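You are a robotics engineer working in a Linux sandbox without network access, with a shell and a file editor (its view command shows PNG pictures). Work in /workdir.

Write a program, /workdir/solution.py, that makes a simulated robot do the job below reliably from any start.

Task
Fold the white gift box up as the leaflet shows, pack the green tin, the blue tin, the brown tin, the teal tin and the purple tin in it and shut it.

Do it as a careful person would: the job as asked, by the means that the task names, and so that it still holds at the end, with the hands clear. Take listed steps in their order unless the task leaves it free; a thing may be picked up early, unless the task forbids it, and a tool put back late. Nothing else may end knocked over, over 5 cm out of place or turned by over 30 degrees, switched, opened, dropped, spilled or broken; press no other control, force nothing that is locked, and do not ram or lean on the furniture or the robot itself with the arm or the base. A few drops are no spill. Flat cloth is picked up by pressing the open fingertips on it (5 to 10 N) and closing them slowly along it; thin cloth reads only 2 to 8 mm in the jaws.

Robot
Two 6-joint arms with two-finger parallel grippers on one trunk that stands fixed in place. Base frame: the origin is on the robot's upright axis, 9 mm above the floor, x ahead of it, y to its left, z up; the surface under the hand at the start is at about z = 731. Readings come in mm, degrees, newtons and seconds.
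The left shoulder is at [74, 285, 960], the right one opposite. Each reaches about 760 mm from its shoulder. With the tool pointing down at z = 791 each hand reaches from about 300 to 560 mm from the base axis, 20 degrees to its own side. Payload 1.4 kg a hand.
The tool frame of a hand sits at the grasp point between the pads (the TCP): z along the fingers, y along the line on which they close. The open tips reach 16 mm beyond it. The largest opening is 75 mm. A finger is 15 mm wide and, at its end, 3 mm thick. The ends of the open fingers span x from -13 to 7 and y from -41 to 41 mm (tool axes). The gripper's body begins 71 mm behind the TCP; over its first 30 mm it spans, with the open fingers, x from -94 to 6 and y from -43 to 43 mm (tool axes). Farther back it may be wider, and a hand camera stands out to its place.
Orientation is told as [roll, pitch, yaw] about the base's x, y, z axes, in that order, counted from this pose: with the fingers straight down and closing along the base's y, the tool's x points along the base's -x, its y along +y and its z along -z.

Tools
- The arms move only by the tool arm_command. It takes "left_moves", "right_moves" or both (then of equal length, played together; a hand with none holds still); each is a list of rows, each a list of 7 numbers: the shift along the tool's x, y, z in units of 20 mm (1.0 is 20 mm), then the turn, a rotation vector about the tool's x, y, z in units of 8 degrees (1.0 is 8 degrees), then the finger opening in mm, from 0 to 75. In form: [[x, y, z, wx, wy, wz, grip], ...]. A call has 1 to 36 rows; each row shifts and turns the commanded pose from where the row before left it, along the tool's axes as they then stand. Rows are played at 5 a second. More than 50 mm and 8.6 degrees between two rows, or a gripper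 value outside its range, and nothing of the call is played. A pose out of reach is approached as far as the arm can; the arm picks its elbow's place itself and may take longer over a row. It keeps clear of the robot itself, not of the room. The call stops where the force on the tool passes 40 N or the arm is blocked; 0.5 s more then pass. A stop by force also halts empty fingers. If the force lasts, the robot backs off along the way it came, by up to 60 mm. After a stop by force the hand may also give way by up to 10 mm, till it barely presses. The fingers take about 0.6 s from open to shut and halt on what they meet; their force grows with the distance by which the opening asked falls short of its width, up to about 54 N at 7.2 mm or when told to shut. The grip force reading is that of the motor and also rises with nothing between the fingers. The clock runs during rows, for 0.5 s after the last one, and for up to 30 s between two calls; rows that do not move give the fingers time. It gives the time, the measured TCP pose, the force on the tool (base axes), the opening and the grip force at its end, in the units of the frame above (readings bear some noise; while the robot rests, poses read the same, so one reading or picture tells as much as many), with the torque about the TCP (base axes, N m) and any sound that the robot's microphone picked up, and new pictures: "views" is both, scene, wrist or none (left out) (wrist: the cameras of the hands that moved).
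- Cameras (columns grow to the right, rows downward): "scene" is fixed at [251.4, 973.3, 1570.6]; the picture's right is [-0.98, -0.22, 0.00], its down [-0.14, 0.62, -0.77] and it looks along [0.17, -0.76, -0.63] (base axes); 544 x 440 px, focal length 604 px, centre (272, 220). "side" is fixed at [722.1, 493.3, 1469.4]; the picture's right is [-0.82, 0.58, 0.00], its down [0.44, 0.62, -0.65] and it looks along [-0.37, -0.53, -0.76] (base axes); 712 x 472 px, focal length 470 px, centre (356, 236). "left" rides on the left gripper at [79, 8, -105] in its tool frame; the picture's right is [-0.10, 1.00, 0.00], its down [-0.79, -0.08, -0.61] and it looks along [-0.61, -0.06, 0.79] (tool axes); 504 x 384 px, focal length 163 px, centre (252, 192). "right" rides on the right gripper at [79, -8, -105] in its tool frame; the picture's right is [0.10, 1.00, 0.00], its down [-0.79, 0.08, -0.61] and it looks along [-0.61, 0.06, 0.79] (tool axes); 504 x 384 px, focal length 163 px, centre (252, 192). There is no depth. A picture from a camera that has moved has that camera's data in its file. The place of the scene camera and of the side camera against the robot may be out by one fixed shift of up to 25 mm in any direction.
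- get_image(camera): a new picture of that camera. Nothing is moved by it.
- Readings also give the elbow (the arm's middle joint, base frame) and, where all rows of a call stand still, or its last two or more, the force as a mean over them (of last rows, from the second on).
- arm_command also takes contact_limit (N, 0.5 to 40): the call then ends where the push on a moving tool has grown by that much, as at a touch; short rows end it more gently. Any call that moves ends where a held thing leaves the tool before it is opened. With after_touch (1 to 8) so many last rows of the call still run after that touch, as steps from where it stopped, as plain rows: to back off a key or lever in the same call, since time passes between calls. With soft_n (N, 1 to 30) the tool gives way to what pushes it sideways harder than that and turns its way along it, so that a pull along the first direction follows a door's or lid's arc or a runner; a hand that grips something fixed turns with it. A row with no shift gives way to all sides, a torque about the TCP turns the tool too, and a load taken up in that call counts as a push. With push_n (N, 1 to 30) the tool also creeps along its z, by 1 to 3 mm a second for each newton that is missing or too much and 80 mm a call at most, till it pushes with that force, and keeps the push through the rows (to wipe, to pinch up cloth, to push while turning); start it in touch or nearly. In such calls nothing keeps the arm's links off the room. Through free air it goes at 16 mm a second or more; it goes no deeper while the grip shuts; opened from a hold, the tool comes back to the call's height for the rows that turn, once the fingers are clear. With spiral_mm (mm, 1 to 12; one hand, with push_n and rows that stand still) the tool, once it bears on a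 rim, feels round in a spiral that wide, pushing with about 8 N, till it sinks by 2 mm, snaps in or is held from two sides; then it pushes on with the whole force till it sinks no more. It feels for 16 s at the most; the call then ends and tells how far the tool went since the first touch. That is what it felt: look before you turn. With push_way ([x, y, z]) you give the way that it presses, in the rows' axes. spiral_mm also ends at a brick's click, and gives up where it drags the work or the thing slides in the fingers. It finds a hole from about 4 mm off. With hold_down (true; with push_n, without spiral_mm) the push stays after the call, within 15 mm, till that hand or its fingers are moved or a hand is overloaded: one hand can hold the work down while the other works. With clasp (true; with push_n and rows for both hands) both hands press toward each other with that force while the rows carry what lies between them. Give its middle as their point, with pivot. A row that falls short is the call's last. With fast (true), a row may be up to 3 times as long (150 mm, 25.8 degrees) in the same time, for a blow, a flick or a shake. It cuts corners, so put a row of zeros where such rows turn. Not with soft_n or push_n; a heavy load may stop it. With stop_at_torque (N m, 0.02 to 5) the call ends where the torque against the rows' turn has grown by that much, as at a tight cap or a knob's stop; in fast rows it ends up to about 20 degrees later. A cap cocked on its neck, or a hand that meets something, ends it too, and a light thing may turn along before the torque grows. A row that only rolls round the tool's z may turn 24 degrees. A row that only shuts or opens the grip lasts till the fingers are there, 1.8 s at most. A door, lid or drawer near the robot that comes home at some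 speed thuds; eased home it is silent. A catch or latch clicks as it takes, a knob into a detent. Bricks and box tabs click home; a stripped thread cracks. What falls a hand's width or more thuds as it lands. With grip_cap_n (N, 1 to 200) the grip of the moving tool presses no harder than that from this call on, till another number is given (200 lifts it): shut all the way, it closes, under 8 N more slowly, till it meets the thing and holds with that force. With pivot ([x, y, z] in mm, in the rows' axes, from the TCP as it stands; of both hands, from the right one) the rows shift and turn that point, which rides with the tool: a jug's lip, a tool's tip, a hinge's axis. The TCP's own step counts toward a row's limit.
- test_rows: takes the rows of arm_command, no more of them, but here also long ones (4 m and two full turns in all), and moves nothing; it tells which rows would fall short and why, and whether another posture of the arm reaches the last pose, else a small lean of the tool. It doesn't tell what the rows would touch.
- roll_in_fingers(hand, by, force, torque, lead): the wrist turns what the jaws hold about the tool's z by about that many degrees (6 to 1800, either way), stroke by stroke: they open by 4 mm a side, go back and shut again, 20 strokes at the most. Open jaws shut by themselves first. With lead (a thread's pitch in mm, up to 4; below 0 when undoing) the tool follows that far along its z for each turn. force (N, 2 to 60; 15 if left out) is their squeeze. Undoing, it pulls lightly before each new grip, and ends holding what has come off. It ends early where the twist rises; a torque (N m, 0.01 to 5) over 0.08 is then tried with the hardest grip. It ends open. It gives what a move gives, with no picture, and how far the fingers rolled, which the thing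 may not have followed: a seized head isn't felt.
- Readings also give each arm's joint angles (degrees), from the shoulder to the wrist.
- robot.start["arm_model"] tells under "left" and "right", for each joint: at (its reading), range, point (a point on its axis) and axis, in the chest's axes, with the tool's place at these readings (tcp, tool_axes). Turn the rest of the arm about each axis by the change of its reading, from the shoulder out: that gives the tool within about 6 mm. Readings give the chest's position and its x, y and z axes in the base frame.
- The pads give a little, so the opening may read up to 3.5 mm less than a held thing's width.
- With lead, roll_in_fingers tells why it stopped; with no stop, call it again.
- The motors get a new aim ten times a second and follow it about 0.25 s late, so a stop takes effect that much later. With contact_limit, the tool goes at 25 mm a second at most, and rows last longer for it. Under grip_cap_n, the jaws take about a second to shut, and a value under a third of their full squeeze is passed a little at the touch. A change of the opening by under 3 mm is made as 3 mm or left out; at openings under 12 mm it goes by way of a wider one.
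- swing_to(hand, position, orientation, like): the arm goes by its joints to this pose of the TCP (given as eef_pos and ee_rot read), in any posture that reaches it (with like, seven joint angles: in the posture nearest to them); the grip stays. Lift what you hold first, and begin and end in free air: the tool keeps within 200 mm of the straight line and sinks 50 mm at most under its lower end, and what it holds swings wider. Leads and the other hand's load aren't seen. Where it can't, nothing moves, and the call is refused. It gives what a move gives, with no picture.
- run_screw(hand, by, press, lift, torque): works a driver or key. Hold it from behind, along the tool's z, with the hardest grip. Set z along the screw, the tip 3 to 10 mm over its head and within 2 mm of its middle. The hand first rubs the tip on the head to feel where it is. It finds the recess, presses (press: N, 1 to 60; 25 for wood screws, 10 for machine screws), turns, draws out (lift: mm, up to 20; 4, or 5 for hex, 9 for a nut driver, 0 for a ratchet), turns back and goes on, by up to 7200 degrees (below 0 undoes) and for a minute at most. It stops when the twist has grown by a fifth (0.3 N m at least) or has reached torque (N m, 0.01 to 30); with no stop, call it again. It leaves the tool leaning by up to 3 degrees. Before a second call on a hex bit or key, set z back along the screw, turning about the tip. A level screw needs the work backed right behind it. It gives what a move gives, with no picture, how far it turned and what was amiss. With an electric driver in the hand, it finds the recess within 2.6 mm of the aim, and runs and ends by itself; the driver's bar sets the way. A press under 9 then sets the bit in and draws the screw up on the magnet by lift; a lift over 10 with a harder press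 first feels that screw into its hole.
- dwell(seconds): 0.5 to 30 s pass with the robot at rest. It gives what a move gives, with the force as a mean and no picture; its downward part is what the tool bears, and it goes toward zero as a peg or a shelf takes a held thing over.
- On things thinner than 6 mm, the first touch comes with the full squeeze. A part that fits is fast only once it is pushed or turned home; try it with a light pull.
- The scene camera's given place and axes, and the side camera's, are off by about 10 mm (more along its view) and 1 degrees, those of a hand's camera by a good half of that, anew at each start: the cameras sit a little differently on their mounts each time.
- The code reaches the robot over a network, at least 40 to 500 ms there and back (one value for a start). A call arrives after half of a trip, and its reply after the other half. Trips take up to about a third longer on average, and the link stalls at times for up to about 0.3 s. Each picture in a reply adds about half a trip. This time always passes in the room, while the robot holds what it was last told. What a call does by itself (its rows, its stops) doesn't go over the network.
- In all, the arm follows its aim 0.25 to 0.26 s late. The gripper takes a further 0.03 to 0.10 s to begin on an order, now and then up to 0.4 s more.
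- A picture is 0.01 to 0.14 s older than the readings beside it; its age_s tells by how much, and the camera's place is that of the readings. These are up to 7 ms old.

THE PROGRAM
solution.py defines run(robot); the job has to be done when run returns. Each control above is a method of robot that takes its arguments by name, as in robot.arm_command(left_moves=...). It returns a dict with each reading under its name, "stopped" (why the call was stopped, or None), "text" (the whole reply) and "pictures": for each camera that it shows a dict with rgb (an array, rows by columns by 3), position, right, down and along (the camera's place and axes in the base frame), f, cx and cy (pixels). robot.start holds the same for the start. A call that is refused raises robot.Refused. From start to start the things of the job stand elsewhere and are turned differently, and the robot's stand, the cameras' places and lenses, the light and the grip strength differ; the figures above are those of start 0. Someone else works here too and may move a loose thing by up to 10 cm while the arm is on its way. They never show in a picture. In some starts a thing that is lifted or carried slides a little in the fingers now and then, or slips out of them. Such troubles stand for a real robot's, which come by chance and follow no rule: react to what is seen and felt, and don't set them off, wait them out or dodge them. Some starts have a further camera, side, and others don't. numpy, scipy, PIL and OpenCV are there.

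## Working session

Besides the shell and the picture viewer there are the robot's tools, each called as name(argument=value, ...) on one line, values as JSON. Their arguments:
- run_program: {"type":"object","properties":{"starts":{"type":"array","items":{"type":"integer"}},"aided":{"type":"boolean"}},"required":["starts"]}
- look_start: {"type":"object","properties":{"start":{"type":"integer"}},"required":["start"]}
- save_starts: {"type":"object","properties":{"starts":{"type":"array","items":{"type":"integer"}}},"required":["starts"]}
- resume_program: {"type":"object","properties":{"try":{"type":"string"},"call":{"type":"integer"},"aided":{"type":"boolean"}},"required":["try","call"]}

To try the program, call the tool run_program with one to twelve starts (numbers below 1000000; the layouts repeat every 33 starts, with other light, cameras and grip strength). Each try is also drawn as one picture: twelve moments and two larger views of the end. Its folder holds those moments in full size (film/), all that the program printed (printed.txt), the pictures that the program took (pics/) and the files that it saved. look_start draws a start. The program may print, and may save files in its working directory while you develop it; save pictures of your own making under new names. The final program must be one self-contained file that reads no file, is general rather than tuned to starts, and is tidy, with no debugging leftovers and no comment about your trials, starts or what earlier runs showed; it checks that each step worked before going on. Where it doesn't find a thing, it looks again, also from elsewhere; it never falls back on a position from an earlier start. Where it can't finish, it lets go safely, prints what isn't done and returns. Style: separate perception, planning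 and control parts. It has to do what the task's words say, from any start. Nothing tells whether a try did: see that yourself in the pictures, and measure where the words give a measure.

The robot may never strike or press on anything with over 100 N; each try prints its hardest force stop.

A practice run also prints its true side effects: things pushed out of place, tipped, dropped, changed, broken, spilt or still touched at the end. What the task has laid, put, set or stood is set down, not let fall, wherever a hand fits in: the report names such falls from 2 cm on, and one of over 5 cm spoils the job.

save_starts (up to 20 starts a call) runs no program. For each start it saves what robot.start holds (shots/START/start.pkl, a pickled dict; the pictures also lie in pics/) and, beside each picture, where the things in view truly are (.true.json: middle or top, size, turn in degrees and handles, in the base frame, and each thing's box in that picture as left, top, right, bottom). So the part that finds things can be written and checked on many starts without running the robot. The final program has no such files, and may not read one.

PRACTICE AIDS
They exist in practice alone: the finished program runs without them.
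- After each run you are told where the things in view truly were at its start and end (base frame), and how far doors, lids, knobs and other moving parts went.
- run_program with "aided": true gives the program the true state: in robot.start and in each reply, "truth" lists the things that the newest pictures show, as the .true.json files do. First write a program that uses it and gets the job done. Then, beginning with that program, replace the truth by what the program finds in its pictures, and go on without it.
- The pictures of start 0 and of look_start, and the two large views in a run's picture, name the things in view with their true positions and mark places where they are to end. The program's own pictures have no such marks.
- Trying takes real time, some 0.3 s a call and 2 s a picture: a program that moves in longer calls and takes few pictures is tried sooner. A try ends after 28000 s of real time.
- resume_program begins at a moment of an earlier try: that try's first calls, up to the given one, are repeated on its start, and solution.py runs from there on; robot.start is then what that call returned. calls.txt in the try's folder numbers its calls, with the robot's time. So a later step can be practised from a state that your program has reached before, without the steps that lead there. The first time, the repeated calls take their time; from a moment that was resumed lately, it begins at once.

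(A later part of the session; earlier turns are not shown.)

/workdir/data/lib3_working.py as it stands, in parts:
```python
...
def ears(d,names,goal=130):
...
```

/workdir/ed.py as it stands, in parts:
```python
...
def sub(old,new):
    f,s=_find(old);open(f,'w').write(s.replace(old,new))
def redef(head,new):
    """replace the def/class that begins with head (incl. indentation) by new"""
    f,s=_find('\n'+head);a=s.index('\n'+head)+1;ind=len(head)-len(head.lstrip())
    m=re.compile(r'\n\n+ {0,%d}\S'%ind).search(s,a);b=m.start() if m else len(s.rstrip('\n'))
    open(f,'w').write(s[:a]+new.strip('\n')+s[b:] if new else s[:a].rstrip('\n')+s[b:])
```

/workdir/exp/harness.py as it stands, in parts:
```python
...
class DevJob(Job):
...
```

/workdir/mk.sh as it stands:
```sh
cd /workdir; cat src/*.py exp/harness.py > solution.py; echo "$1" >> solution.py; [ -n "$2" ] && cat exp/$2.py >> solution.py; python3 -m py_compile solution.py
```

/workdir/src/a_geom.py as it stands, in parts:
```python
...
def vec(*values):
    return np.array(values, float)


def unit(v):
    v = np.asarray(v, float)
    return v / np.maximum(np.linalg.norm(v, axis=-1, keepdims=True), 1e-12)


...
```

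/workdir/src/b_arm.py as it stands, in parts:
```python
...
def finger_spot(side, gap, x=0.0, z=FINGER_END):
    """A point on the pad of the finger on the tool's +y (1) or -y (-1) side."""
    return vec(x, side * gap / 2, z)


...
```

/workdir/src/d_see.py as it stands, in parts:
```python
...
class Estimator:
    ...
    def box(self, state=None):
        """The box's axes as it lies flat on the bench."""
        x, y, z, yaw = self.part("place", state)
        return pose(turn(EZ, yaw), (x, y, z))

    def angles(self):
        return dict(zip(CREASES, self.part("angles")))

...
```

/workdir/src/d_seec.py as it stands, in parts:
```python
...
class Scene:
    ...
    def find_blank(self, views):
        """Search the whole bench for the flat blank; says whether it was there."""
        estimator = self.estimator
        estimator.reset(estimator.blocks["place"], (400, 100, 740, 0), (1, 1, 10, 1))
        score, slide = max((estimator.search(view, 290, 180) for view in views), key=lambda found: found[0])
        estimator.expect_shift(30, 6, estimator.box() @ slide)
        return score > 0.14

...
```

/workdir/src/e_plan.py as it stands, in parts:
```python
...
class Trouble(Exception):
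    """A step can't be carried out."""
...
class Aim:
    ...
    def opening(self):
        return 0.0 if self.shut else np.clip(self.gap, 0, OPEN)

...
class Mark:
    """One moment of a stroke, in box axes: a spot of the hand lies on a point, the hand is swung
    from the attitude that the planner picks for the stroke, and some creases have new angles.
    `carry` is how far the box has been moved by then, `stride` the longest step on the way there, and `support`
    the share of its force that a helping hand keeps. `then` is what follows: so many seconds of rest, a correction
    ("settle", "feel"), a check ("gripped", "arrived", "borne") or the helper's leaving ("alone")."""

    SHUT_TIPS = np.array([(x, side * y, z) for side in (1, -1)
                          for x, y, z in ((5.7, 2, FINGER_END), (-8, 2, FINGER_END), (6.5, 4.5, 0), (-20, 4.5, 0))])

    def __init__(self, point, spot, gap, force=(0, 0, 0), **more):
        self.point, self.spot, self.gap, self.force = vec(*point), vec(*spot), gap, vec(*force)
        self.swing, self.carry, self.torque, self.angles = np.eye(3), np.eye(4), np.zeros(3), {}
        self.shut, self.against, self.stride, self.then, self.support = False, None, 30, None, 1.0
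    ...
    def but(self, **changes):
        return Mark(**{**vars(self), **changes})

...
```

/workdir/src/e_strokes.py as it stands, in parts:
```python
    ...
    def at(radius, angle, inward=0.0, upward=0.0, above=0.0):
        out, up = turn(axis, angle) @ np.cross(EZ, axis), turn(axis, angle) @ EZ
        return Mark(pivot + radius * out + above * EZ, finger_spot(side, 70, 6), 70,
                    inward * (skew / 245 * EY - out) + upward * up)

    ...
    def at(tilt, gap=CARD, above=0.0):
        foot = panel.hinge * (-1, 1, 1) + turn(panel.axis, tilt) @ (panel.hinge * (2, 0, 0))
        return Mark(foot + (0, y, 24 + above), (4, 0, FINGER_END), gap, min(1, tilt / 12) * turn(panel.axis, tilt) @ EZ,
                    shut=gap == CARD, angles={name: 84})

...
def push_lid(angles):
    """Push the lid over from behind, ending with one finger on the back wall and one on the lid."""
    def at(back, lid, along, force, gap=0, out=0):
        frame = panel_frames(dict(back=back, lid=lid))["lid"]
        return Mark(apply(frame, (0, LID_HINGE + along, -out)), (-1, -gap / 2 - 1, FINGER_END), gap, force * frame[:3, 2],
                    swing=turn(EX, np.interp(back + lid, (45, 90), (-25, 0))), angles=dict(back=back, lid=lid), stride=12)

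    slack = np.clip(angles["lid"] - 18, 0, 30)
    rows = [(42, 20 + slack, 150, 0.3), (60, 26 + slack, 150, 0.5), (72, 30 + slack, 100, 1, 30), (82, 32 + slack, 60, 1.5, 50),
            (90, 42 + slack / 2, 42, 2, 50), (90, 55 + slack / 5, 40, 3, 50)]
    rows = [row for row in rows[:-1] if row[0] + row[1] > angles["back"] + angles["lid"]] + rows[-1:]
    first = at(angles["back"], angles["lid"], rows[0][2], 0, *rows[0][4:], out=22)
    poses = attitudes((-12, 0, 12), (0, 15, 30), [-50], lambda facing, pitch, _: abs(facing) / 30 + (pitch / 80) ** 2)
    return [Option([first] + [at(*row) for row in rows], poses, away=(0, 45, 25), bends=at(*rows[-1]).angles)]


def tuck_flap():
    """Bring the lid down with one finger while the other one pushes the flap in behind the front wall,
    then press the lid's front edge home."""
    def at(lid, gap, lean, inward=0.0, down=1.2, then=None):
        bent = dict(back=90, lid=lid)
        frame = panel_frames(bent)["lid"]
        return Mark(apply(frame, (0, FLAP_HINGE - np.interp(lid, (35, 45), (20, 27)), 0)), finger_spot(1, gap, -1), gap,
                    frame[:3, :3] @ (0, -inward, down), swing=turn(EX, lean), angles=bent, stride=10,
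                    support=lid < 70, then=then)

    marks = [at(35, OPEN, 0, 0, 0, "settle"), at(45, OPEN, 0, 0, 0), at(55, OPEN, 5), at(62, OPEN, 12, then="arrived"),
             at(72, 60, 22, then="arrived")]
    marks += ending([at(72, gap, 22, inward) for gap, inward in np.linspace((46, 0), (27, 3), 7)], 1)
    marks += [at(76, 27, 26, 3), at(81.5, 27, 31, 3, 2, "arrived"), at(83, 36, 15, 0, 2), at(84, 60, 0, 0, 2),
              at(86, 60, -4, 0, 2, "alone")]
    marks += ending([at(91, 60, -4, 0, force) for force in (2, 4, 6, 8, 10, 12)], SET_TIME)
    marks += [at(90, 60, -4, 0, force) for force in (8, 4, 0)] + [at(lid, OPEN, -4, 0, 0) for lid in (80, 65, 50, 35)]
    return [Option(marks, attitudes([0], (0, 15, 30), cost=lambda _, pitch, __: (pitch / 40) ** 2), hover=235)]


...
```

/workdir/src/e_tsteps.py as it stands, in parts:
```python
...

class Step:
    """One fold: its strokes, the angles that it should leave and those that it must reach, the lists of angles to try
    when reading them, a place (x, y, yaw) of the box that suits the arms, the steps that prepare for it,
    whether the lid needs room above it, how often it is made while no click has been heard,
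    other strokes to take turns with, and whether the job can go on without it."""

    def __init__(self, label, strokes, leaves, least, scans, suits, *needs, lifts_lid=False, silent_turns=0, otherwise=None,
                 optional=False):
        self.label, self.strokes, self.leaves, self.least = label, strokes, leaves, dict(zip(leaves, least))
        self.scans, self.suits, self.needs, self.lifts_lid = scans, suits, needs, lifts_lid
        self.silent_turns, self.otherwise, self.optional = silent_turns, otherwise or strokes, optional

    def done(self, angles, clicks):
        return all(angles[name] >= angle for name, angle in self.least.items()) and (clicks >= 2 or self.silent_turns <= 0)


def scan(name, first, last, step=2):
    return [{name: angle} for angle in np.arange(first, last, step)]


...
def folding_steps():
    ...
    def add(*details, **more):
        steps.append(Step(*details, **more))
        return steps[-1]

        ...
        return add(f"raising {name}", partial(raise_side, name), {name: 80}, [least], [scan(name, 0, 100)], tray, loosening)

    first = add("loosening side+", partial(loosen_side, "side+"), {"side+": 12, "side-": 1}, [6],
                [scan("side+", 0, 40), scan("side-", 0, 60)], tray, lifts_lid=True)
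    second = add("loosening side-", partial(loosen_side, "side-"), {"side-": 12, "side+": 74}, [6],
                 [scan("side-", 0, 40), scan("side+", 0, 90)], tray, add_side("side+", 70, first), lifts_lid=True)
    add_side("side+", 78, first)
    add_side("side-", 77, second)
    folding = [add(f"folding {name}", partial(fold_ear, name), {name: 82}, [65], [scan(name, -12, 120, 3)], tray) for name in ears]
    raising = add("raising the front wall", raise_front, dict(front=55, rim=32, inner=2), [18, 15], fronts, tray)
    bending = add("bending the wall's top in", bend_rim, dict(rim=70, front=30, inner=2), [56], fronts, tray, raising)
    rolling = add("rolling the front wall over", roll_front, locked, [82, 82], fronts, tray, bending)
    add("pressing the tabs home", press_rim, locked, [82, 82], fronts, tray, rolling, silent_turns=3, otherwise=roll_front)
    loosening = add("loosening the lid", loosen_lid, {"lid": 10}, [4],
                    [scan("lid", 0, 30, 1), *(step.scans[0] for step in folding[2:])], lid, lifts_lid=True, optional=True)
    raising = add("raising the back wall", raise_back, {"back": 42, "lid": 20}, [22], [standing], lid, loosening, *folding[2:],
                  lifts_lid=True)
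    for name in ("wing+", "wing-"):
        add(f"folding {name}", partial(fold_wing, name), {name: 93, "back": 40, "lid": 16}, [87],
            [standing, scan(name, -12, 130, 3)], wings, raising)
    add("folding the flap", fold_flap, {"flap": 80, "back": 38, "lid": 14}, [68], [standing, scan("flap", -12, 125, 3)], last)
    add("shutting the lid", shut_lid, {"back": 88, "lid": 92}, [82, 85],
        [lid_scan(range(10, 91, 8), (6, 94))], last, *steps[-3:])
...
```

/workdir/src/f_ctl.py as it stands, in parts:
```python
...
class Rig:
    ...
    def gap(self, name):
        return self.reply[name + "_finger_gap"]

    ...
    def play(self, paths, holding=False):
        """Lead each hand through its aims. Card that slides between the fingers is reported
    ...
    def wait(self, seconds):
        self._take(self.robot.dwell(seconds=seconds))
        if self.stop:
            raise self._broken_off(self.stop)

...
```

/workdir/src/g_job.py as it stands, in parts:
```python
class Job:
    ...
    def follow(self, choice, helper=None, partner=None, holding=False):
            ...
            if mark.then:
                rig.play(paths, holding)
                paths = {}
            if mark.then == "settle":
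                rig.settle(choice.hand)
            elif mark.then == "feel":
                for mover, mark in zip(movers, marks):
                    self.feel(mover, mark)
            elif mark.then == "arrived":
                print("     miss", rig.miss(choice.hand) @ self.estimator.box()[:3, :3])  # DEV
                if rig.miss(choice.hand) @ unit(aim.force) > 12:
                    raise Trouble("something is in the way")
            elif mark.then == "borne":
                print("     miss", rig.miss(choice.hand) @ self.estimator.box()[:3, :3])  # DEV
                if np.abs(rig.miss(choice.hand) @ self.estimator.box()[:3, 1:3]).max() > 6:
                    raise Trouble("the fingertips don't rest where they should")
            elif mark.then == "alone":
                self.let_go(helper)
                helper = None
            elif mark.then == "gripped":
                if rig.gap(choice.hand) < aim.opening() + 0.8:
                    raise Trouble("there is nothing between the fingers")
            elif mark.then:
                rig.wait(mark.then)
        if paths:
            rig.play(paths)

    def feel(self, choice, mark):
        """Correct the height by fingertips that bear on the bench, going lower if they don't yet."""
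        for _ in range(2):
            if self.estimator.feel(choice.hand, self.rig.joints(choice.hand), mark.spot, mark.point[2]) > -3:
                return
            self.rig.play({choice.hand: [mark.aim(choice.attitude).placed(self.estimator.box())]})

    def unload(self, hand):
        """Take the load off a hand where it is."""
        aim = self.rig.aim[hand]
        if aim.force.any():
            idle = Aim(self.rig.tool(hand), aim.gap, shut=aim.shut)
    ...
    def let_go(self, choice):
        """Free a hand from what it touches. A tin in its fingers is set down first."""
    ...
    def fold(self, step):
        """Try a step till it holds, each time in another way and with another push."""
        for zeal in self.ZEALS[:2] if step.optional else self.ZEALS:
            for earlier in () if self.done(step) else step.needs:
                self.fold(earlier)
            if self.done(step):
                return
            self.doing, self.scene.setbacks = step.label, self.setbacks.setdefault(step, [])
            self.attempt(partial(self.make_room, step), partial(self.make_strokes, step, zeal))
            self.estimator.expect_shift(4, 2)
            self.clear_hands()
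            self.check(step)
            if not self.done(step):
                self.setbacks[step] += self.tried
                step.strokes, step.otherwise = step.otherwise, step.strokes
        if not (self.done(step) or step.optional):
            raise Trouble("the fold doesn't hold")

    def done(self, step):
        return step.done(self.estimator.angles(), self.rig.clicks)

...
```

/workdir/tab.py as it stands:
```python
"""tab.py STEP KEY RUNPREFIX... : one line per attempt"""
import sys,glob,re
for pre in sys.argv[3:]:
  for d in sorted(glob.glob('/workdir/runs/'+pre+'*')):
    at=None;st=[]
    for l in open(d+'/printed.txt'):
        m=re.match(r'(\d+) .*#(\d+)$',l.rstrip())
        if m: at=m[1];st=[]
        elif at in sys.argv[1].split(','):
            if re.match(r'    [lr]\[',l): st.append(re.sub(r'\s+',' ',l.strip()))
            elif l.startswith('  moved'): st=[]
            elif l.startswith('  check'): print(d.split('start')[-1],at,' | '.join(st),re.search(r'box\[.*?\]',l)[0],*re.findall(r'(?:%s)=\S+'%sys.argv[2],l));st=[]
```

```bash
cd /workdir && cp -r src src_bak_108 && cat ed.py && cat > /tmp/p1.py <<'EOF'
exec(open('/workdir/ed.py').read())
redef('class Step:', '''class Step:
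    """One fold: its strokes, the angles that it should leave and those that it must reach, the lists of angles to try
    when reading them, a place (x, y, yaw) of the box that suits the arms, the steps that prepare for it,
    whether the lid needs room above it, how often it is made while no click has been heard,
    other strokes to take turns with, and by how many degrees more it is worth a second try."""

    def __init__(self, label, strokes, leaves, least, scans, suits, *needs, lifts_lid=False, silent_turns=0, otherwise=None,
                 margin=0):
        self.label, self.strokes, self.leaves, self.least = label, strokes, leaves, dict(zip(leaves, least))
        self.scans, self.suits, self.needs, self.lifts_lid = scans, suits, needs, lifts_lid
        self.silent_turns, self.otherwise, self.margin = silent_turns, otherwise or strokes, margin

    def done(self, angles, clicks, tries):
        return (all(angles[name] >= angle + self.margin * (tries < 2) for name, angle in self.least.items())
                and (clicks >= 2 or self.silent_turns <= 0))
''')
sub('''    folding = [add(f"folding {name}", partial(fold_ear, name), {name: 82}, [65], [scan(name, -12, 120, 3)], tray) for name in ears]
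''','''    folding = [add(f"folding {name}", partial(fold_ear, name), {name: 82}, [65], [scan(name, -12, 120, 3)], tray,
                   margin=12 * (name in ears[:2])) for name in ears]
''')
sub('''loosen_lid, {"lid": 10}, [4],''','''loosen_lid, {"lid": 10}, [-10],''')
sub('''lifts_lid=True, optional=True)''','''lifts_lid=True, margin=14)''')
sub('''        for zeal in self.ZEALS[:2] if step.optional else self.ZEALS:
            for earlier in () if self.done(step) else step.needs:
                self.fold(earlier)
            if self.done(step):
                return
''','''        for tries, zeal in enumerate(self.ZEALS):
            for earlier in () if self.done(step, tries) else step.needs:
                self.fold(earlier)
            if self.done(step, tries):
                return
''')
sub('''            if not self.done(step):
                self.setbacks[step]''','''            if not self.done(step, tries):
                self.setbacks[step]''')
sub('''        if not (self.done(step) or step.optional):''','''        if not self.done(step, len(self.ZEALS)):''')
sub('''    def done(self, step):
        return step.done(self.estimator.angles(), self.rig.clicks)''','''    def done(self, step, tries):
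        return step.done(self.estimator.angles(), self.rig.clicks, tries)''')
EOF
python3 /tmp/p1.py; python3 tab.py 5 'front ear\+' 099 103 108 2>&1 | cut -c1-150 | head -50;  python3 tab.py 6 'front ear-' 099 103 108 2>&1 | cut -c1-150 | head -50
```

```text
import glob,re
def _find(old):
    fs=[f for f in glob.glob('/workdir/src/*.py') if old in open(f).read()]
    assert len(fs)==1 and open(fs[0]).read().count(old)==1,(old,fs)
    return fs[0],open(fs[0]).read()
def sub(old,new):
    f,s=_find(old);open(f,'w').write(s.replace(old,new))
def redef(head,new):
    """replace the def/class that begins with head (incl. indentation) by new"""
    f,s=_find('\n'+head);a=s.index('\n'+head)+1;ind=len(head)-len(head.lstrip())
    m=re.compile(r'\n\n+ {0,%d}\S'%ind).search(s,a);b=m.start() if m else len(s.rstrip('\n'))
    open(f,'w').write(s[:a]+new.strip('\n')+s[b:] if new else s[:a].rstrip('\n')+s[b:])
67 5 l[0 115](60,-0,0) #165 -0.6 | r[109 -132](-44,-11,-11) #172 box[352 105 732 -25] front ear+=78/80
68 5 l[0 115](60,-0,0) #309 0.2 | r[107 -132](-75,-0,0) #316 box[383 -38 741 3] front ear+=81/81
73 5 r[-40 -160](20,34,0) #346 -0.7 | l[108 -132](-60,15,0) #353 box[322 171 745 34] front ear+=4/4
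73 5  box[372 192 745 22] front ear+=5/4
73 5  box[370 174 745 17] front ear+=3/4
73 5 r[-40 0](40,34,0) #519 1.0 | l[105 -133](-90,15,0) #526 box[380 154 745 12] front ear+=5/6
73 5 r[0 -160](20,42,0) #548 -1.2 | l[104 -133](-30,15,0) other arm=1 #555 box[380 155 744 13] front ear+=82/82
74 5 l[-40 115](-20,20,0) #188 -1.0 | r[107 -132](-90,-15,0) reach=-1 #195 box[524 -68 739 -17] front ear+=81/81
75 5 r[-40 0](40,34,0) #236 -0.5 | l[107 -132](-90,15,0) #243 box[376 150 737 7] front ear+=-1/1
75 5 r[-40 -160](20,34,0) #265 -1.4 | l[107 -132](-45,15,0) #272 box[375 150 736 7] front ear+=84/82
80 5 l[0 115](60,-0,0) #255 0.4 | r[108 -132](-75,-15,0) #262 box[365 59 742 8] front ear+=77/80
81 5 l[0 115](60,-0,0) #278 1.1 | r[108 -132](-75,-15,0) #285 box[396 71 739 2] front ear+=81/82
83 5 l[0 115](40,-0,0) #196 1.3 | r[107 -132](-75,-0,0) #203 box[407 11 740 2] front ear+=79/80
86 5 l[0 115](40,-0,0) #179 0.7 | r[109 -132](-90,-30,0) #186 box[366 19 743 11] front ear+=81/81
102 5 l[0 115](60,-0,0) #404 1.5 | r[108 -132](-90,-15,0) #411 box[387 78 747 6] front ear+=76/77
105 5 l[0 115](60,-0,0) #310 1.2 | r[108 -132](-75,-15,0) reach=0 #319 box[431 74 743 -2] front ear+=78/80
108 5 r[-40 -160](140,-0,0) #265 0.1 | l[108 -132](-60,15,0) other arm=-0 #272 box[399 149 743 1] front ear+=90/87
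110 5 l[0 160](40,-0,0) #596 0.4 | r[109 -132](-60,15,0) #603 box[373 16 744 15] front ear+=84/83
115 5  box[426 60 739 11] front ear+=-2/-1
115 5 l[0 115](-0,-0,0) #395 0.5 | r[109 -132](-90,-30,0) #402 box[416 60 739 9] front ear+=83/82
117 5 r[-40 -115](-0,42,0) #196 -1.4 | l[108 -132](-90,15,0) #203 box[387 257 737 6] front ear+=6/8
117 5 r[-40 -160](20,34,0) #225 -0.8 | l[104 -134](-45,15,0) #232 box[387 257 737 6] front ear+=81/81
118 5 l[0 115](60,-0,0) #274 0.9 | r[109 -132](-75,-30,0) #283 box[431 82 738 -1] front ear+=87/87
120 5 l[0 160](60,-0,0) #230 1.1 | r[108 -132](-90,-0,0) #237 box[416 -0 739 6] front ear+=83/81
124 5 l[0 115](40,-0,0) #350 1.3 | r[108 -132](-105,-30,0) #357 box[408 39 726 20] front ear+=79/82
126 5 r[-40 0](40,34,0) #254 0.2 | l[108 -132](-90,15,0) #261 box[390 185 732 9] front ear+=3/4
126 5 r[-40 -160](20,34,0) #281 -0.6 | l[106 -133](-45,15,0) #288 box[389 187 732 8] front ear+=83/82
127 5 l[0 115](60,-0,0) #340 1.2 | r[108 -132](-90,-15,0) #347 box[424 66 735 7] front ear+=81/79
130 5 l[0 115](60,-0,0) #298 0.1 | r[109 -132](-90,-15,0) reach=-0 #305 box[381 98 738 11] front ear+=78/81
136 5 l[0 115](40,-0,0) #245 0.0 | r[108 -132](-90,-15,0) #252 box[396 26 728 15] front ear+=83/84
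142 5 r[-190 -116](-30,-0,0) #231 [-317 -282 -1] box[448 136 729 30] front ear+=-3/-1
142 5 l[0 115](60,-0,0) #290 0.2 | r[108 -132](-90,-15,0) #297 box[386 119 730 11] front ear+=83/83
144 5 l[0 115](20,-0,0) #213 0.2 | r[108 -132](-29,2,-7) #220 box[355 141 746 -26] front ear+=71/71
145 5 l[0 115](60,-0,0) #219 1.5 | r[109 -132](-90,-15,0) #226 box[387 93 727 12] front ear+=84/82
154 5 r[-40 -160](140,-0,0) #349 0.6 | l[108 -132](-60,15,0) #356 box[357 143 749 16] front ear+=7/8
154 5 r[0 115](60,42,0) #378 -0.2 | l[103 -134](-105,15,0) #385 box[356 144 749 15] front ear+=9/8
154 5 l[0 115](60,-0,0) #407 0.6 | r[102 -134](-90,-15,0) #414 box[356 144 749 15] front ear+=81/83
155 5 l[0 115](60,-0,0) #423 0.9 | r[108 -132](-75,-0,0) #430 box[382 -9 731 8] front ear+=83/81
156 5 l[0 115](60,-0,0) #309 0.1 | r[108 -132](-60,-15,0) #316 box[373 192 738 -6] front ear+=78/80
158 5 l[0 115](60,-0,0) #241 -0.5 | r[108 -132](-90,-15,0) #248 box[387 68 743 11] front ear+=82/81
161 5 l[0 115](60,-0,0) #226 0.3 | r[108 -132](-90,-15,0) #233 box[418 49 735 8] front ear+=81/81
162 5 l[0 160](40,-0,0) #283 -0.1 | r[108 -132](-75,-0,0) #290 box[368 -36 732 10] front ear+=86/83
67 6 l[0 115](-0,-0,0) #230 -0.3 | r[-109 -132](-60,-0,0) #237 box[385 85 732 2] front ear-=88/84
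68 6 l[0 115](-100,-0,0) #336 0.6 | r[-109 -132](-74,-11,14) #343 box[383 -38 741 3] front ear-=82/83
73 6 l[0 115](60,-0,0) #575 0.2 | r[-108 -132](-59,-7,13) #582 box[380 155 744 13] front ear-=80/79
74 6 l[-40 115](-40,20,0) #215 -0.9 | r[-109 -132](-44,26,11) #222 box[524 -69 739 -17] front ear-=83/83
75 6 l[0 115](60,-0,0) #292 0.4 | r[-108 -132](-59,-7,13) #299 box[375 151 736 7] front ear-=84/81
80 6 l[0 115](-0,-0,0) #282 0.1 | r[-109 -132](-74,-11,14) #289 box[365 59 743 8] front ear-=80/81
81 6 l[0 115](60,-0,0) #305 0.4 | r[-108 -132](-59,-7,13) #312 box[396 71 739 2] front ear-=87/82
83 6 l[0 115](-0,-0,0) #223 0.5 | r[-109 -132](-74,4,14) #230 box[406 10 741 2] front ear-=85/83
86 6 l[0 115](-0,-0,0) #206 0.1 | r[-108 -132](-75,-0,0) #213 box[366 19 743 11] front ear-=85/83
102 6 l[0 115](60,-0,0) #433 1.0 | r[-108 -132](-59,-7,13) #440 box[386 79 747 6] front ear-=82/84
105 6 l[0 115](60,-0,0) #341 1.1 | r[-109 -132](-59,-7,13) #348 box[431 74 743 -2] front ear-=92/88
108 6 l[0 115](60,-0,0) #294 -0.0 | r[-109 -132](-59,-7,13) #301 box[399 149 744 1] front ear-=84/84
110 6 l[0 115](-0,-0,0) #623 -0.2 | r[-107 -132](-74,-11,14) #630 box[372 16 744 15] front ear-=76/77
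115 6 l[0 115](-0,-0,0) #422 0.4 | r[-108 -132](-59,8,13) #429 box[415 60 740 9] front ear-=82/81
117 6 l[0 115](-0,-0,0) #252 0.4 | r[-109 -132](-44,-4,11) #259 box[387 257 737 6] front ear-=80/81
118 6 l[0 115](60,-0,0) #303 -0.2 | r[-108 -132](-59,-7,13) #310 box[430 82 739 -1] front ear-=83/83
120 6 l[0 115](-0,-0,0) #257 -0.1 | r[-109 -132](-74,4,14) #264 box[416 -0 739 6] front ear-=83/83
124 6 l[0 115](-0,-0,0) #377 0.9 | r[-109 -132](-74,4,14) #384 box[407 40 727 20] front ear-=85/86
126 6 l[0 115](60,-0,0) #308 2.1 | r[-109 -132](-59,-7,13) #315 box[390 188 733 8] front ear-=81/83
127 6 l[0 115](-0,-0,0) #367 0.1 | r[-109 -132](-59,8,13) #374 box[423 65 735 7] front ear-=82/80
130 6 l[0 115](-0,-0,0) #325 -0.2 | r[-108 -132](-59,-7,13) #332 box[380 99 738 11] front ear-=78/79
136 6 l[0 115](-0,-0,0) #272 -0.0 | r[-108 -132](-74,4,14) #279 box[396 26 728 15] front ear-=86/81
142 6 l[0 115](60,-0,0) #317 -0.2 | r[-109 -132](-59,-7,13) #324 box[385 118 731 10] front ear-=93/85
144 6 l[0 115](-0,-0,0) #276 -0.0 | r[-108 -132](-44,-4,11) #283 box[369 121 745 -1] front ear-=80/82
145 6 l[0 115](-0,-0,0) #246 0.2 | r[-108 -132](-74,-11,14) #253 box[387 93 728 12] front ear-=85/82
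154 6 l[0 115](60,-0,0) #434 0.4 | r[-109 -132](-59,-7,13) #441 box[354 144 749 15] front ear-=84/82
155 6 l[0 115](-0,-0,0) #450 -0.6 | r[-108 -132](-74,-11,14) #457 box[381 -9 731 8] front ear-=84/81
156 6 l[0 115](60,-0,0) #336 -0.2 | r[-108 -132](-44,-19,11) #343 box[371 193 737 -6] front ear-=85/85
158 6 l[0 115](-100,-0,0) #268 -0.1 | r[-109 -132](-74,-11,14) #275 box[386 67 743 11] front ear-=83/81
161 6 l[0 115](-0,-0,0) #253 -0.2 | r[-107 -132](-59,8,13) #260 box[418 49 735 8] front ear-=81/79
162 6 l[0 115](-0,-0,0) #310 -0.2 | r[-108 -132](-75,-0,0) #317 box[368 -36 732 10] front ear-=82/83
```

```bash
cd /workdir && diff -r src src_bak_108 | head -80; sed -n 110,290p src/e_plan.py
```

```text
diff -r src/e_tsteps.py src_bak_108/e_tsteps.py
9c9
<     other strokes to take turns with, and by how many degrees more it is worth a second try."""
---
>     other strokes to take turns with, and whether the job can go on without it."""
12c12
<                  margin=0):
---
>                  optional=False):
15c15
<         self.silent_turns, self.otherwise, self.margin = silent_turns, otherwise or strokes, margin
---
>         self.silent_turns, self.otherwise, self.optional = silent_turns, otherwise or strokes, optional
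17,19c17,18
<     def done(self, angles, clicks, tries):
<         return (all(angles[name] >= angle + self.margin * (tries < 2) for name, angle in self.least.items())
<                 and (clicks >= 2 or self.silent_turns <= 0))
---
>     def done(self, angles, clicks):
>         return all(angles[name] >= angle for name, angle in self.least.items()) and (clicks >= 2 or self.silent_turns <= 0)
53,54c52
<     folding = [add(f"folding {name}", partial(fold_ear, name), {name: 82}, [65], [scan(name, -12, 120, 3)], tray,
<                    margin=12 * (name in ears[:2])) for name in ears]
---
>     folding = [add(f"folding {name}", partial(fold_ear, name), {name: 82}, [65], [scan(name, -12, 120, 3)], tray) for name in ears]
59,60c57,58
<     loosening = add("loosening the lid", loosen_lid, {"lid": 10}, [-10],
<                     [scan("lid", 0, 30, 1), *(step.scans[0] for step in folding[2:])], lid, lifts_lid=True, margin=14)
---
>     loosening = add("loosening the lid", loosen_lid, {"lid": 10}, [4],
>                     [scan("lid", 0, 30, 1), *(step.scans[0] for step in folding[2:])], lid, lifts_lid=True, optional=True)
diff -r src/g_job.py src_bak_108/g_job.py
213,214c213,214
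<         for tries, zeal in enumerate(self.ZEALS):
<             for earlier in () if self.done(step, tries) else step.needs:
---
>         for zeal in self.ZEALS[:2] if step.optional else self.ZEALS:
>             for earlier in () if self.done(step) else step.needs:
216c216
<             if self.done(step, tries):
---
>             if self.done(step):
223c223
<             if not self.done(step, tries):
---
>             if not self.done(step):
226c226
<         if not self.done(step, len(self.ZEALS)):
---
>         if not (self.done(step) or step.optional):
229,230c229,230
<     def done(self, step, tries):
<         return step.done(self.estimator.angles(), self.rig.clicks, tries)
---
>     def done(self, step):
>         return step.done(self.estimator.angles(), self.rig.clicks)
    """Least gap between each set of spheres and the other spheres (x, y, z, radius)."""
    if not len(others):
        return np.full(centres.shape[:-2], 1e3)
    squares = (centres ** 2).sum(-1)[..., None] - 2 * centres @ others[:, :3].T + (others[:, :3] ** 2).sum(1)
    return (np.sqrt(np.maximum(squares, 0)) - radii[:, None] - others[:, 3]).min((-1, -2))


class Planner:
    """Picks hand attitudes and ways that stay in reach and clear of the robot, the room and the box."""

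    TRUNK = [CHEST, (vec(-80, -25, 0), vec(-15, 25, 1500)),
             (vec(0, 245, 850), vec(120, 355, 1005)), (vec(0, -355, 850), vec(120, -245, 1005))]
    ARMS_APART, MOST_GIVE = 12, 21
    TRAVEL_ROOM = {"reach": 8, "box": 26, "bench": 26, "trunk": 6, "tins": 22, "things": 16, "other arm": 10}

    def __init__(self, scene, without=(), box=None, angles=None):
        self.estimator, self.arms, self.bench, self.setbacks = scene.estimator, scene.estimator.arms, scene.bench, scene.setbacks
        self.tins = tin_spheres(scene.tins(without))
        self.box = self.estimator.box() if box is None else box
        self.angles = self.estimator.angles() if angles is None else angles

    def commands(self, hand, tools, mark=None):
        """The poses that have to be commanded, which are what the robot checks against itself."""
        arm, joints = self.arms[hand], self.estimator.readings_for(hand, tools)
        if mark:
            joints = joints + arm.give(joints, self.box[:3, :3] @ mark.force, self.box[:3, :3] @ mark.torque)
        return arm.chain(joints)[0]

    def spheres(self, hand, commands, tools):
        """The room that an arm takes up, where it is commanded to be and where it is."""
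        (commanded, actual), radii = self.arms[hand].hull(np.array([commands, tools]), OPEN)
        centres = np.concatenate([commanded, actual], -2)
        return np.concatenate([centres, np.r_[radii, radii - 8][:, None] + 0 * centres[..., :1]], -1)

    def clearances(self, hand, tools, gap, mark=None, touching=(), others=()):
        """How far (mm) tool poses stay from each kind of hindrance."""
        arm, commands = self.arms[hand], self.commands(hand, tools, mark)
        centres, radii = arm.hull(tools, gap)
        depth = arm.hand_hull(gap)[:, 2]
        count, bulky = len(depth), depth < (-35 if touching else 50)
        frames, to_box = panel_frames({**self.angles, **(mark.angles if mark else {})}), np.full(len(tools), 1e3)
        for name, panel in PANELS.items():
            local = apply(inverse(self.box @ (mark.carry if mark else np.eye(4)) @ frames[name]), centres)
            gaps = block_distance(local, panel.outline.min(0), panel.outline.max(0)) - np.minimum(radii, 42) - CARD / 2
            if name in touching:
                gaps[:, np.flatnonzero(~bulky)] = 1e3
            to_box = np.minimum(to_box, gaps.min(1))
        checked = arm.hull(commands, OPEN)[0]
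        own = np.linalg.norm(checked[:, :count, None] - checked[:, None, -4:], axis=-1) - radii[:count, None] - radii[-4:]
        trunk = [(block_distance(checked, *block) - radii)[:, :count + 3].min(1) for block in self.TRUNK]
        pressing = mark is not None and mark.force[2] < 0 and mark.point[2] < 10
        (joints, margins), readings = arm.solve(np.array([tools, commands])), self.estimator.readings_for(hand, tools)
        return {"edge": self.bench.inset(tools[:, :3] @ (*(mark.spot if mark else TIPS), 1)) - 5 + 1e3 * (not pressing),
                "reach": np.minimum(margins.min(0) - 2, 4 * (self.MOST_GIVE - np.abs(joints[1] - readings).max(-1))),
                "box": to_box,
                "bench": (centres[..., 2] - radii)[:, np.flatnonzero(bulky)].min(1) - self.box[2, 3] - 2,
                "trunk": np.min(trunk + [own.min((1, 2))], 0) - 12,
                "tins": sphere_gaps(centres[:, :count], radii[:count], self.tins) - 2,
                "things": (self.bench.room(centres) - np.minimum(radii, 42)).min(1) - 2,
                "other arm": sphere_gaps(checked, radii, others) - self.ARMS_APART}

    @staticmethod
    def strain(clearances):
        """A cost that grows as clearances shrink, and steeply where they are used up."""
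        scales = {"edge": 5, "reach": 6, "box": 4, "bench": 4, "trunk": 10, "tins": 6, "things": 8, "other arm": 14}
        return sum(np.exp(-np.maximum(gap, 0) / scales[kind]) + np.maximum(-gap, 0) for kind, gap in clearances.items())

    def misgivings(self, hand, tools):
        """A cost for strokes that begin much like one that has gone wrong."""
        return sum(1.5 * np.exp(-(((tools - tool)[:, :3] / (0.5, 0.5, 0.5, 60)) ** 2).sum((1, 2)))
                   for name, tool in self.setbacks if name == hand)

    def rank(self, options, hands=HANDS, others=None, keep=40):
        """The best choices of option, hand and attitude, cheapest first."""
        choices = []
        for option, hand in product(options, hands):
            tools = np.array([self.box @ mark.tools(option.attitudes) for mark in option.keys])
            alive, least = np.flatnonzero(self.arms[hand].solve(tools)[1].min(0) > 2), {}
            for mark, at_mark in zip(option.keys, tools):
                if len(alive):
                    here = self.clearances(hand, at_mark[alive], mark.gap, mark, option.touching,
                                           (others or {}).get(hand, ()))
                    fair = np.min(list(here.values()), 0) > -6
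                    least = {kind: np.minimum(gap, least.get(kind, gap))[fair] for kind, gap in here.items()}
                    alive = alive[fair]
            if len(alive):
                total = option.costs[alive] + self.strain(least) + self.misgivings(hand, tools[0, alive])
                choices += [SimpleNamespace(hand=hand, attitude=option.attitudes[alive[k]], cost=total[k],
                                            hover=option.hover, marks=option.marks, keys=option.keys,
                                            tools=tools[:, alive[k]],
                                            least={kind: gap[k] for kind, gap in least.items()},  # DEV
                                            **option.details) for k in np.argsort(total)[:keep]]
        return sorted(choices, key=lambda choice: choice.cost)

    def best(self, options, hands=HANDS, others=None):
        choices = self.rank(options, hands, others, keep=1)
        if not choices:
            raise OutOfReach("no hand can get there")
        return choices[0]

    def best_alone(self, options):
        choice = self.best(options)
        return choice, None, choice.cost

    def best_pair(self, options, helpers, mismatch=lambda choice, helper: 0.0):
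        """The cheapest pair of a stroke and a helping pose of the other hand that keep clear of each other;
        gives the two and their cost."""
        choices, helping, best = self.rank(options, keep=6), self.rank(helpers), (None, None, 14)
        for hand, other in (HANDS, HANDS[::-1]):
            mates = [helper for helper in helping if helper.hand == other][:400]
            if not mates:
                continue
            tools = np.array([mate.tools[-1] for mate in mates])
            hulls = self.spheres(other, self.commands(other, tools, mates[0].marks[-1]), tools)
            for choice in [choice for choice in choices if choice.hand == hand][:40]:
                total = choice.cost + np.array([mate.cost + mismatch(choice, mate) for mate in mates])
                alive, gaps = np.arange(len(mates)), np.full(len(mates), 1e3)
                for tool, mark in zip(choice.tools[::-1], choice.keys[::-1]):
                    alive = alive[(total + self.strain({"other arm": gaps}))[alive] < best[2] - 0.03]
                    if len(alive):
                        spheres = np.column_stack(self.arms[hand].hull(self.commands(hand, tool, mark), OPEN))
                        gaps[alive] = np.minimum(gaps[alive], sphere_gaps(hulls[alive, :, :3], hulls[0, :, 3], spheres)
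                                                 - self.ARMS_APART)
                total += self.strain({"other arm": gaps})
                if len(alive) and total[alive].min() < best[2]:
                    index = alive[total[alive].argmin()]
                    choice.least["other arm"] = gaps[index]  # DEV
                    best = (choice, mates[index], total[index])
        if best[0] is None:
            raise OutOfReach("the two hands can't get there together")
        return best

    def way(self, hand, start, goal, gap, others):
        """Tool poses along a clear way between two poses, straight in joint space between a few corners."""
        arm, random = self.arms[hand], np.random.default_rng(0)
        first, last = arm.solve(start)[0], arm.solve(goal)[0]

        def rate(corners):
            corners = [first, *corners, last]
            joints = np.vstack([np.linspace(a, b, int(np.abs((b - a) * (1, 1, 1, 0.6, 0.5, 0.3)).max() / 1.5) + 2)[1:]
                                for a, b in zip(corners, corners[1:])])
            tools = arm.chain(joints)[0]
            gone = np.cumsum(np.linalg.norm(np.diff(np.vstack([first, joints]), axis=0), axis=1))
            share = np.minimum(1, np.minimum(gone, gone[-1] - gone) / 14)
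            gaps = self.clearances(hand, tools, gap, others=others)
            nearer_end = (gone > gone[-1] / 2).astype(int)
            short = sum(np.maximum(0, room - (1 - share) * np.maximum(0, room + 2 - ends[kind][nearer_end]) - gaps[kind])
                        for kind, room in self.TRAVEL_ROOM.items())
            return short.max() + 0.1 * short.mean() + gone[-1] / 60, short.max(), corners[1:-1], tools

        def raised(tool, height):
            return np.clip(arm.solve(pose(None, (0, 0, height)) @ tool)[0], *inside)

        def tightened(rated):
            for shares in ((0.5, 0.5), (0.7, 1), (1, 0.7)) * (3 if rated[2] else 0):
                shorter = rate([end + share * (corner - end) for end, share, corner in zip((first, last), shares, rated[2])])
                rated = shorter if shorter[1] < max(rated[1] + 0.2, 2) else rated
            return rated

        ends = self.clearances(hand, np.array([start, goal]), gap, others=others)
        if min(gaps[1] for gaps in ends.values()) < -12:
            raise Trouble(f"the {hand} hand has no room")
        inside = arm.limits[:, 0] + 6, arm.limits[:, 1] - 6
        best = rate([])
        if best[1] > 1:
            top = max(start[2, 3], goal[2, 3])
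            best = min([best] + [rate([raised(start, level - start[2, 3]), raised(goal, level - goal[2, 3])])
                                 for level in top + vec(0, 30, 70, 130)], key=lambda rated: rated[0])
        for attempt in range(400):
            if best[1] < 2 + attempt / 50:
                return tightened(best)[3]
            corners = best[2] or [first + (last - first) * share for share in (0.3, 0.7)]
            size = random.choice([3, 8, 20]) * vec(1, 1, 1, 1.3, 1.3, 2)
            shared = random.normal(size=6) * size
            best = min(best, rate([np.clip(corner + shared * random.integers(2) + 0.5 * random.normal(size=6) * size,
                                           *inside) for corner in corners]), key=lambda rated: rated[0])
        raise Trouble(f"the {hand} hand has no clear way")
```

```bash
cd /workdir && cat > /tmp/p2.py <<'EOF'
exec(open('/workdir/ed.py').read())
sub('''    """Push the lid over from behind, ending with one finger on the back wall and one on the lid."""
''','''    """Push the lid over from behind, ending with one finger on the back wall and one on the lid.
    A lid that has been bent far is pushed at its crease, or its wings would run into the ears."""
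''')
sub('''            (90, 42 + slack / 2, 42, 2, 50), (90, 55 + slack / 5, 40, 3, 50)]
    rows = [row for row in rows[:-1] if row[0] + row[1] > angles["back"] + angles["lid"]] + rows[-1:]
''','''            (90, 42 + slack / 2, 42, 2, 50)]
    if angles["lid"] > 39:
        rows = [(back, angles["lid"], 10, force) for back, force in ((60, 1.5), (72, 2.5), (82, 3.5), (90, 4))]
    rows = [row for row in rows if row[0] + row[1] > angles["back"] + angles["lid"]] + [(90, 55 + slack / 5, 40, 3, 50)]
''')
sub('''at(81.5, 27, 31, 3, 2, "arrived")''','''at(81.5, 27, 31, 3, 2, "sunk")''')
sub('''a check ("gripped", "arrived", "borne")''','''a check ("gripped", "arrived", "sunk", "borne")''')
sub('''            elif mark.then == "arrived":
                print("     miss", rig.miss(choice.hand) @ self.estimator.box()[:3, :3])  # DEV
                if rig.miss(choice.hand) @ unit(aim.force) > 12:
                    raise Trouble("something is in the way")
            elif mark.then == "borne":
                print("     miss", rig.miss(choice.hand) @ self.estimator.box()[:3, :3])  # DEV
                if np.abs(rig.miss(choice.hand) @ self.estimator.box()[:3, 1:3]).max() > 6:
                    raise Trouble("the fingertips don't rest where they should")
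            elif mark.then == "alone":
                self.let_go(helper)
                helper = None
            elif mark.then == "gripped":
                if rig.gap(choice.hand) < aim.opening() + 0.8:
                    raise Trouble("there is nothing between the fingers")
            elif mark.then:
                rig.wait(mark.then)
        if paths:
            rig.play(paths)
''','''            elif mark.then == "alone":
                self.let_go(helper)
                helper = None
            elif isinstance(mark.then, str):
                self.make_sure(choice.hand, mark.then)
            elif mark.then:
                rig.wait(mark.then)
        if paths:
            rig.play(paths)

    def make_sure(self, hand, state):
        """Break a stroke off unless the readings show a hand in this state."""
        aim, miss = self.rig.aim[hand], self.rig.miss(hand)
        _, along, up = miss @ self.estimator.box()[:3, :3]
        state == "gripped" or print("     miss", miss @ self.estimator.box()[:3, :3])  # DEV
        if state == "gripped" and self.rig.gap(hand) < aim.opening() + 0.8:
            raise Trouble("there is nothing between the fingers")
        if state == "arrived" and miss @ unit(aim.force) > 12 or state == "sunk" and up < -5:
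            raise Trouble("something is in the way")
        if state == "borne" and max(abs(along), abs(up)) > 6:
            raise Trouble("the fingertips don't rest where they should")
''')
sub("return score > 0.14","return score > 0.11")
EOF
python3 /tmp/p2.py; ./mk.sh "RESUME=[('108_start156',19)];CHECKS=4"
```

```text
(no output)
```

resume_program(try="108_start156", call=967, aided=true)

```text
start 156: the program ran to its end; ended at 1842 s after 69 calls; force stops 0; side effects: none; picture: runs/109_start156/film.png
truly, at the start (base frame, mm): white gift box middle [386.0, 190.0, 740.0], turned -6.0 degrees; tin middle [285.0, -100.0, 752.0], turned 79.0 degrees; white gift box inside top [386.0, 191.0, 742.0], turned -6.0 degrees; tin middle [528.0, -27.0, 752.0], turned -115.0 degrees; tin middle [389.0, -99.0, 752.0], turned -77.0 degrees; tin middle [540.0, -121.0, 752.0], turned 11.0 degrees; tin middle [654.0, -36.0, 752.0], turned -137.0 degrees; white gift box left side middle [274.0, 201.0, 740.0], turned to 0.0 degrees (shut 90.0, open 0.0); white gift box front wall middle [374.0, 72.0, 740.0], turned to -0.0 degrees (shut 90.0, open 0.0); driftwood stick middle [304.0, -307.0, 747.0], turned -92.0 degrees; driftwood stick middle [424.0, -294.0, 747.0], turned -87.0 degrees; white gift box wall top middle [372.0, 47.0, 740.0], turned to 0.0 degrees (shut 90.0, open 0.0); driftwood stick middle [364.0, -320.0, 747.0], turned -91.0 degrees; white gift box left front ear middle [261.0, 81.0, 740.0], turned to -0.0 degrees (shut 90.0, open 0.0); white gift box right side middle [499.0, 178.0, 740.0], turned to 0.0 degrees (shut 90.0, open 0.0); white gift box back wall middle [398.0, 307.0, 740.0], turned to -0.0 degrees (shut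 90.0, open 0.0)
truly, at the end (base frame, mm): driftwood stick middle [364.0, -320.0, 747.0], turned -91.0 degrees; driftwood stick middle [304.0, -307.0, 747.0], turned -92.0 degrees; driftwood stick middle [424.0, -294.0, 747.0], turned -87.0 degrees; stone tree base middle [433.0, -499.0, 868.0], turned -89.0 degrees; driftwood stick middle [484.0, -328.0, 747.0], turned -95.0 degrees; white gift box back wall middle [437.0, 139.0, 762.0], turned to 87.2 degrees (shut 90.0, open 0.0); leaflet middle [668.0, 292.0, 871.0], turned -87.0 degrees; driftwood stick middle [544.0, -307.0, 747.0], turned -88.0 degrees; white gift box lid middle [442.0, 48.0, 780.0], turned to 94.8 degrees (shut 90.0, open 0.0); white gift box left lid wing middle [356.0, 41.0, 763.0], turned to 91.7 degrees (shut 90.0, open 0.0); white gift box left side middle [351.0, 36.0, 762.0], turned to 89.5 degrees (shut 90.0, open 0.0); white gift box right side middle [534.0, 47.0, 762.0], turned to 89.5 degrees (shut 90.0, open 0.0); driftwood stick middle [486.0, -653.0, 747.0], turned -84.0 degrees; white gift box wall top middle [449.0, -52.0, 783.0], turned to 86.6 degrees (shut 90.0, open 0.0); leaflet middle [696.0, -493.0, 871.0], turned -89.0 degrees; white gift box front wall middle [449.0, -56.0, 762.0], turned to 89.3 degrees (shut 90.0, open 0.0)
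truly, parts that move: white gift box left side turns from 90 (shut) to 0 (open) degrees: 0 at the start, 0 to 137.3 on the way, 89.5 at the end; white gift box front wall turns from 90 (shut) to 0 (open) degrees: -0 at the start, -0.1 to 90.7 on the way, 89.3 at the end; white gift box wall top turns from 90 (shut) to 0 (open) degrees: 0 at the start, -0.1 to 123.3 on the way, 86.6 at the end; white gift box left front ear turns from 90 (shut) to 0 (open) degrees: -0 at the start, -6 to 143.4 on the way, 89.5 at the end; white gift box right side turns from 90 (shut) to 0 (open) degrees: 0 at the start, 0 to 136.9 on the way, 89.5 at the end; white gift box back wall turns from 90 (shut) to 0 (open) degrees: -0 at the start, -0 to 90.6 on the way, 87.2 at the end; white gift box lid turns from 90 (shut) to 0 (open) degrees: 0 at the start, -1.3 to 94.8 on the way, 94.8 at the end; white gift box left lid wing turns from 90 (shut) to 0 (open) degrees: 0 at the start, 0 to 154.6 on the way, 91.7 at the end
                                                                                                                                                                                                                                                                                                                                                                                                                                                                                                                                                                                                                                                                                                                                                                                                                                                                                                                                                                                                                                                                                                                                                                                                                                                                                                                                                                                                                                  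                                                                                                                                                                                                                                                                                                                                                                                                                                                                                                                                                                                                                                                                                                                                                                                                                                                                                                                                                                                                                                                                                                                                                                .
```

```bash
cd /workdir && cut -c1-220 runs/109*/printed.txt | head -30
```

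```text
  check #971 box[384 80 738 25] err[-16 6 -1 1] front ear+=80/90 front ear-=79/90 back=34/35 lid=14/13
19 shutting the lid #971
  goal [434 60 1] []
    r[0 -93](-0,15,0) #974 
  moved #992 box[429 60 738 3] err[-14 4 -1 1] front ear+=80/90 front ear-=79/90
    l[0 251](0,15,-50) #995 
     miss [4.  5.3 5.6]
     miss [1.8 6.6 4.7]
     miss [2.7 4.4 7.7]
    r[0 4](-0,30,-4) #1000 
  check #1036 box[428 47 739 4] err[-15 6 -0 1] front ear+=80/90 front ear-=79/90 back ear+=79/90 rim=79/87 inner=100/92 back=89/87 lid=89/95 flap=72/85
END 102s 348M cpu 17s calls 1036 views 15 every row is in reach
                                                                                                                                                                                                                            
```

```bash
cd /workdir && python3 - <<'EOF'
exec(open('/workdir/ed.py').read())
sub('np.linspace((46, 0), (27, 3), 7)','np.linspace((46, 0), (27, 3.6), 7)')
sub('at(76, 27, 26, 3), at(81.5, 27, 31, 3, 2, "sunk")','at(76, 27, 26, 3.6), at(81.5, 27, 31, 3.6, 2, "sunk")')
EOF
cat > exp/weak.py <<'EOF'

_ms=DevJob.perform
def _perf(s,c,**how):
    if s.doing.startswith('shutting') and how.get('helper') and not WEAK[1:]:
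        WEAK.append(1);print('weak')
        c.marks=[m.but(force=m.force*(1,WEAK[0],1),gap=max(m.gap,GAP),spot=vec(*finger_spot(1,max(m.gap,GAP),-1))) for m in c.marks]
    return _ms(s,c,**how)
DevJob.perform=_perf
EOF
./mk.sh "RESUME=[('108_start156',19),('108_start145',19),('108_start158',19)];CHECKS=4;WEAK=[0.45];GAP=29" weak
```

```text
(no output)
```

resume_program(try="108_start156", call=967, aided=true)

```text
start 156: the program ran to its end; ended at 1897 s after 108 calls; force stops 0; side effects: none; picture: runs/110_start156/film.png
truly, at the start (base frame, mm): white gift box middle [386.0, 190.0, 740.0], turned -6.0 degrees; tin middle [285.0, -100.0, 752.0], turned 79.0 degrees; white gift box inside top [386.0, 191.0, 742.0], turned -6.0 degrees; tin middle [528.0, -27.0, 752.0], turned -115.0 degrees; tin middle [389.0, -99.0, 752.0], turned -77.0 degrees; tin middle [540.0, -121.0, 752.0], turned 11.0 degrees; tin middle [654.0, -36.0, 752.0], turned -137.0 degrees; white gift box left side middle [274.0, 201.0, 740.0], turned to 0.0 degrees (shut 90.0, open 0.0); white gift box front wall middle [374.0, 72.0, 740.0], turned to -0.0 degrees (shut 90.0, open 0.0); driftwood stick middle [304.0, -307.0, 747.0], turned -92.0 degrees; driftwood stick middle [424.0, -294.0, 747.0], turned -87.0 degrees; white gift box wall top middle [372.0, 47.0, 740.0], turned to 0.0 degrees (shut 90.0, open 0.0); driftwood stick middle [364.0, -320.0, 747.0], turned -91.0 degrees; white gift box left front ear middle [261.0, 81.0, 740.0], turned to -0.0 degrees (shut 90.0, open 0.0); white gift box right side middle [499.0, 178.0, 740.0], turned to 0.0 degrees (shut 90.0, open 0.0); white gift box back wall middle [398.0, 307.0, 740.0], turned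 to -0.0 degrees (shut 90.0, open 0.0)
truly, at the end (base frame, mm): driftwood stick middle [364.0, -320.0, 747.0], turned -91.0 degrees; driftwood stick middle [304.0, -307.0, 747.0], turned -92.0 degrees; driftwood stick middle [424.0, -294.0, 747.0], turned -87.0 degrees; stone tree base middle [433.0, -499.0, 868.0], turned -89.0 degrees; driftwood stick middle [484.0, -328.0, 747.0], turned -95.0 degrees; white gift box back wall middle [440.0, 135.0, 762.0], turned to 87.2 degrees (shut 90.0, open 0.0); leaflet middle [668.0, 292.0, 871.0], turned -87.0 degrees; driftwood stick middle [544.0, -307.0, 747.0], turned -88.0 degrees; white gift box lid middle [445.0, 45.0, 780.0], turned to 94.9 degrees (shut 90.0, open 0.0); white gift box left lid wing middle [359.0, 37.0, 763.0], turned to 91.3 degrees (shut 90.0, open 0.0); white gift box left side middle [354.0, 32.0, 762.0], turned to 89.6 degrees (shut 90.0, open 0.0); white gift box right side middle [537.0, 43.0, 762.0], turned to 89.5 degrees (shut 90.0, open 0.0); driftwood stick middle [486.0, -653.0, 747.0], turned -84.0 degrees; white gift box wall top middle [451.0, -56.0, 784.0], turned to 82.8 degrees (shut 90.0, open 0.0); leaflet middle [696.0, -493.0, 871.0], turned -89.0 degrees; white gift box front wall middle [451.0, -59.0, 762.0], turned to 89.4 degrees (shut 90.0, open 0.0)
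truly, parts that move: white gift box left side turns from 90 (shut) to 0 (open) degrees: 0 at the start, 0 to 89.6 on the way, 89.6 at the end; white gift box front wall turns from 90 (shut) to 0 (open) degrees: -0 at the start, -0 to 89.6 on the way, 89.4 at the end; white gift box wall top turns from 90 (shut) to 0 (open) degrees: 0 at the start, 0 to 82.8 on the way, 82.8 at the end; white gift box left front ear turns from 90 (shut) to 0 (open) degrees: -0 at the start, -0 to 89.6 on the way, 89.5 at the end; white gift box right side turns from 90 (shut) to 0 (open) degrees: 0 at the start, 0 to 89.5 on the way, 89.5 at the end; white gift box back wall turns from 90 (shut) to 0 (open) degrees: -0 at the start, -0 to 90.6 on the way, 87.2 at the end; white gift box lid flap turns from 90 (shut) to 0 (open) degrees: 73.4 at the start, 73.3 to 109.9 on the way, 84.8 at the end; white gift box right lid wing turns from 90 (shut) to 0 (open) degrees: 90.9 at the start, 90.8 to 90.9 on the way, 90.8 at the end
                                                                                                                                                                                                                                                                                                                                                                                                                                                                                                                                                                                                                                                                                                                                                                                                                                                                                                                                                                                                                                                                                                                                                                                                                                                                                                                                                                                                                            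                                                                                                                                                                                                                                                                                                                                                                                                                                                                                                                                                                                                                                                                                                                                                                                                                                                                                                                                                                                                                                                                                                                                                                      .
```

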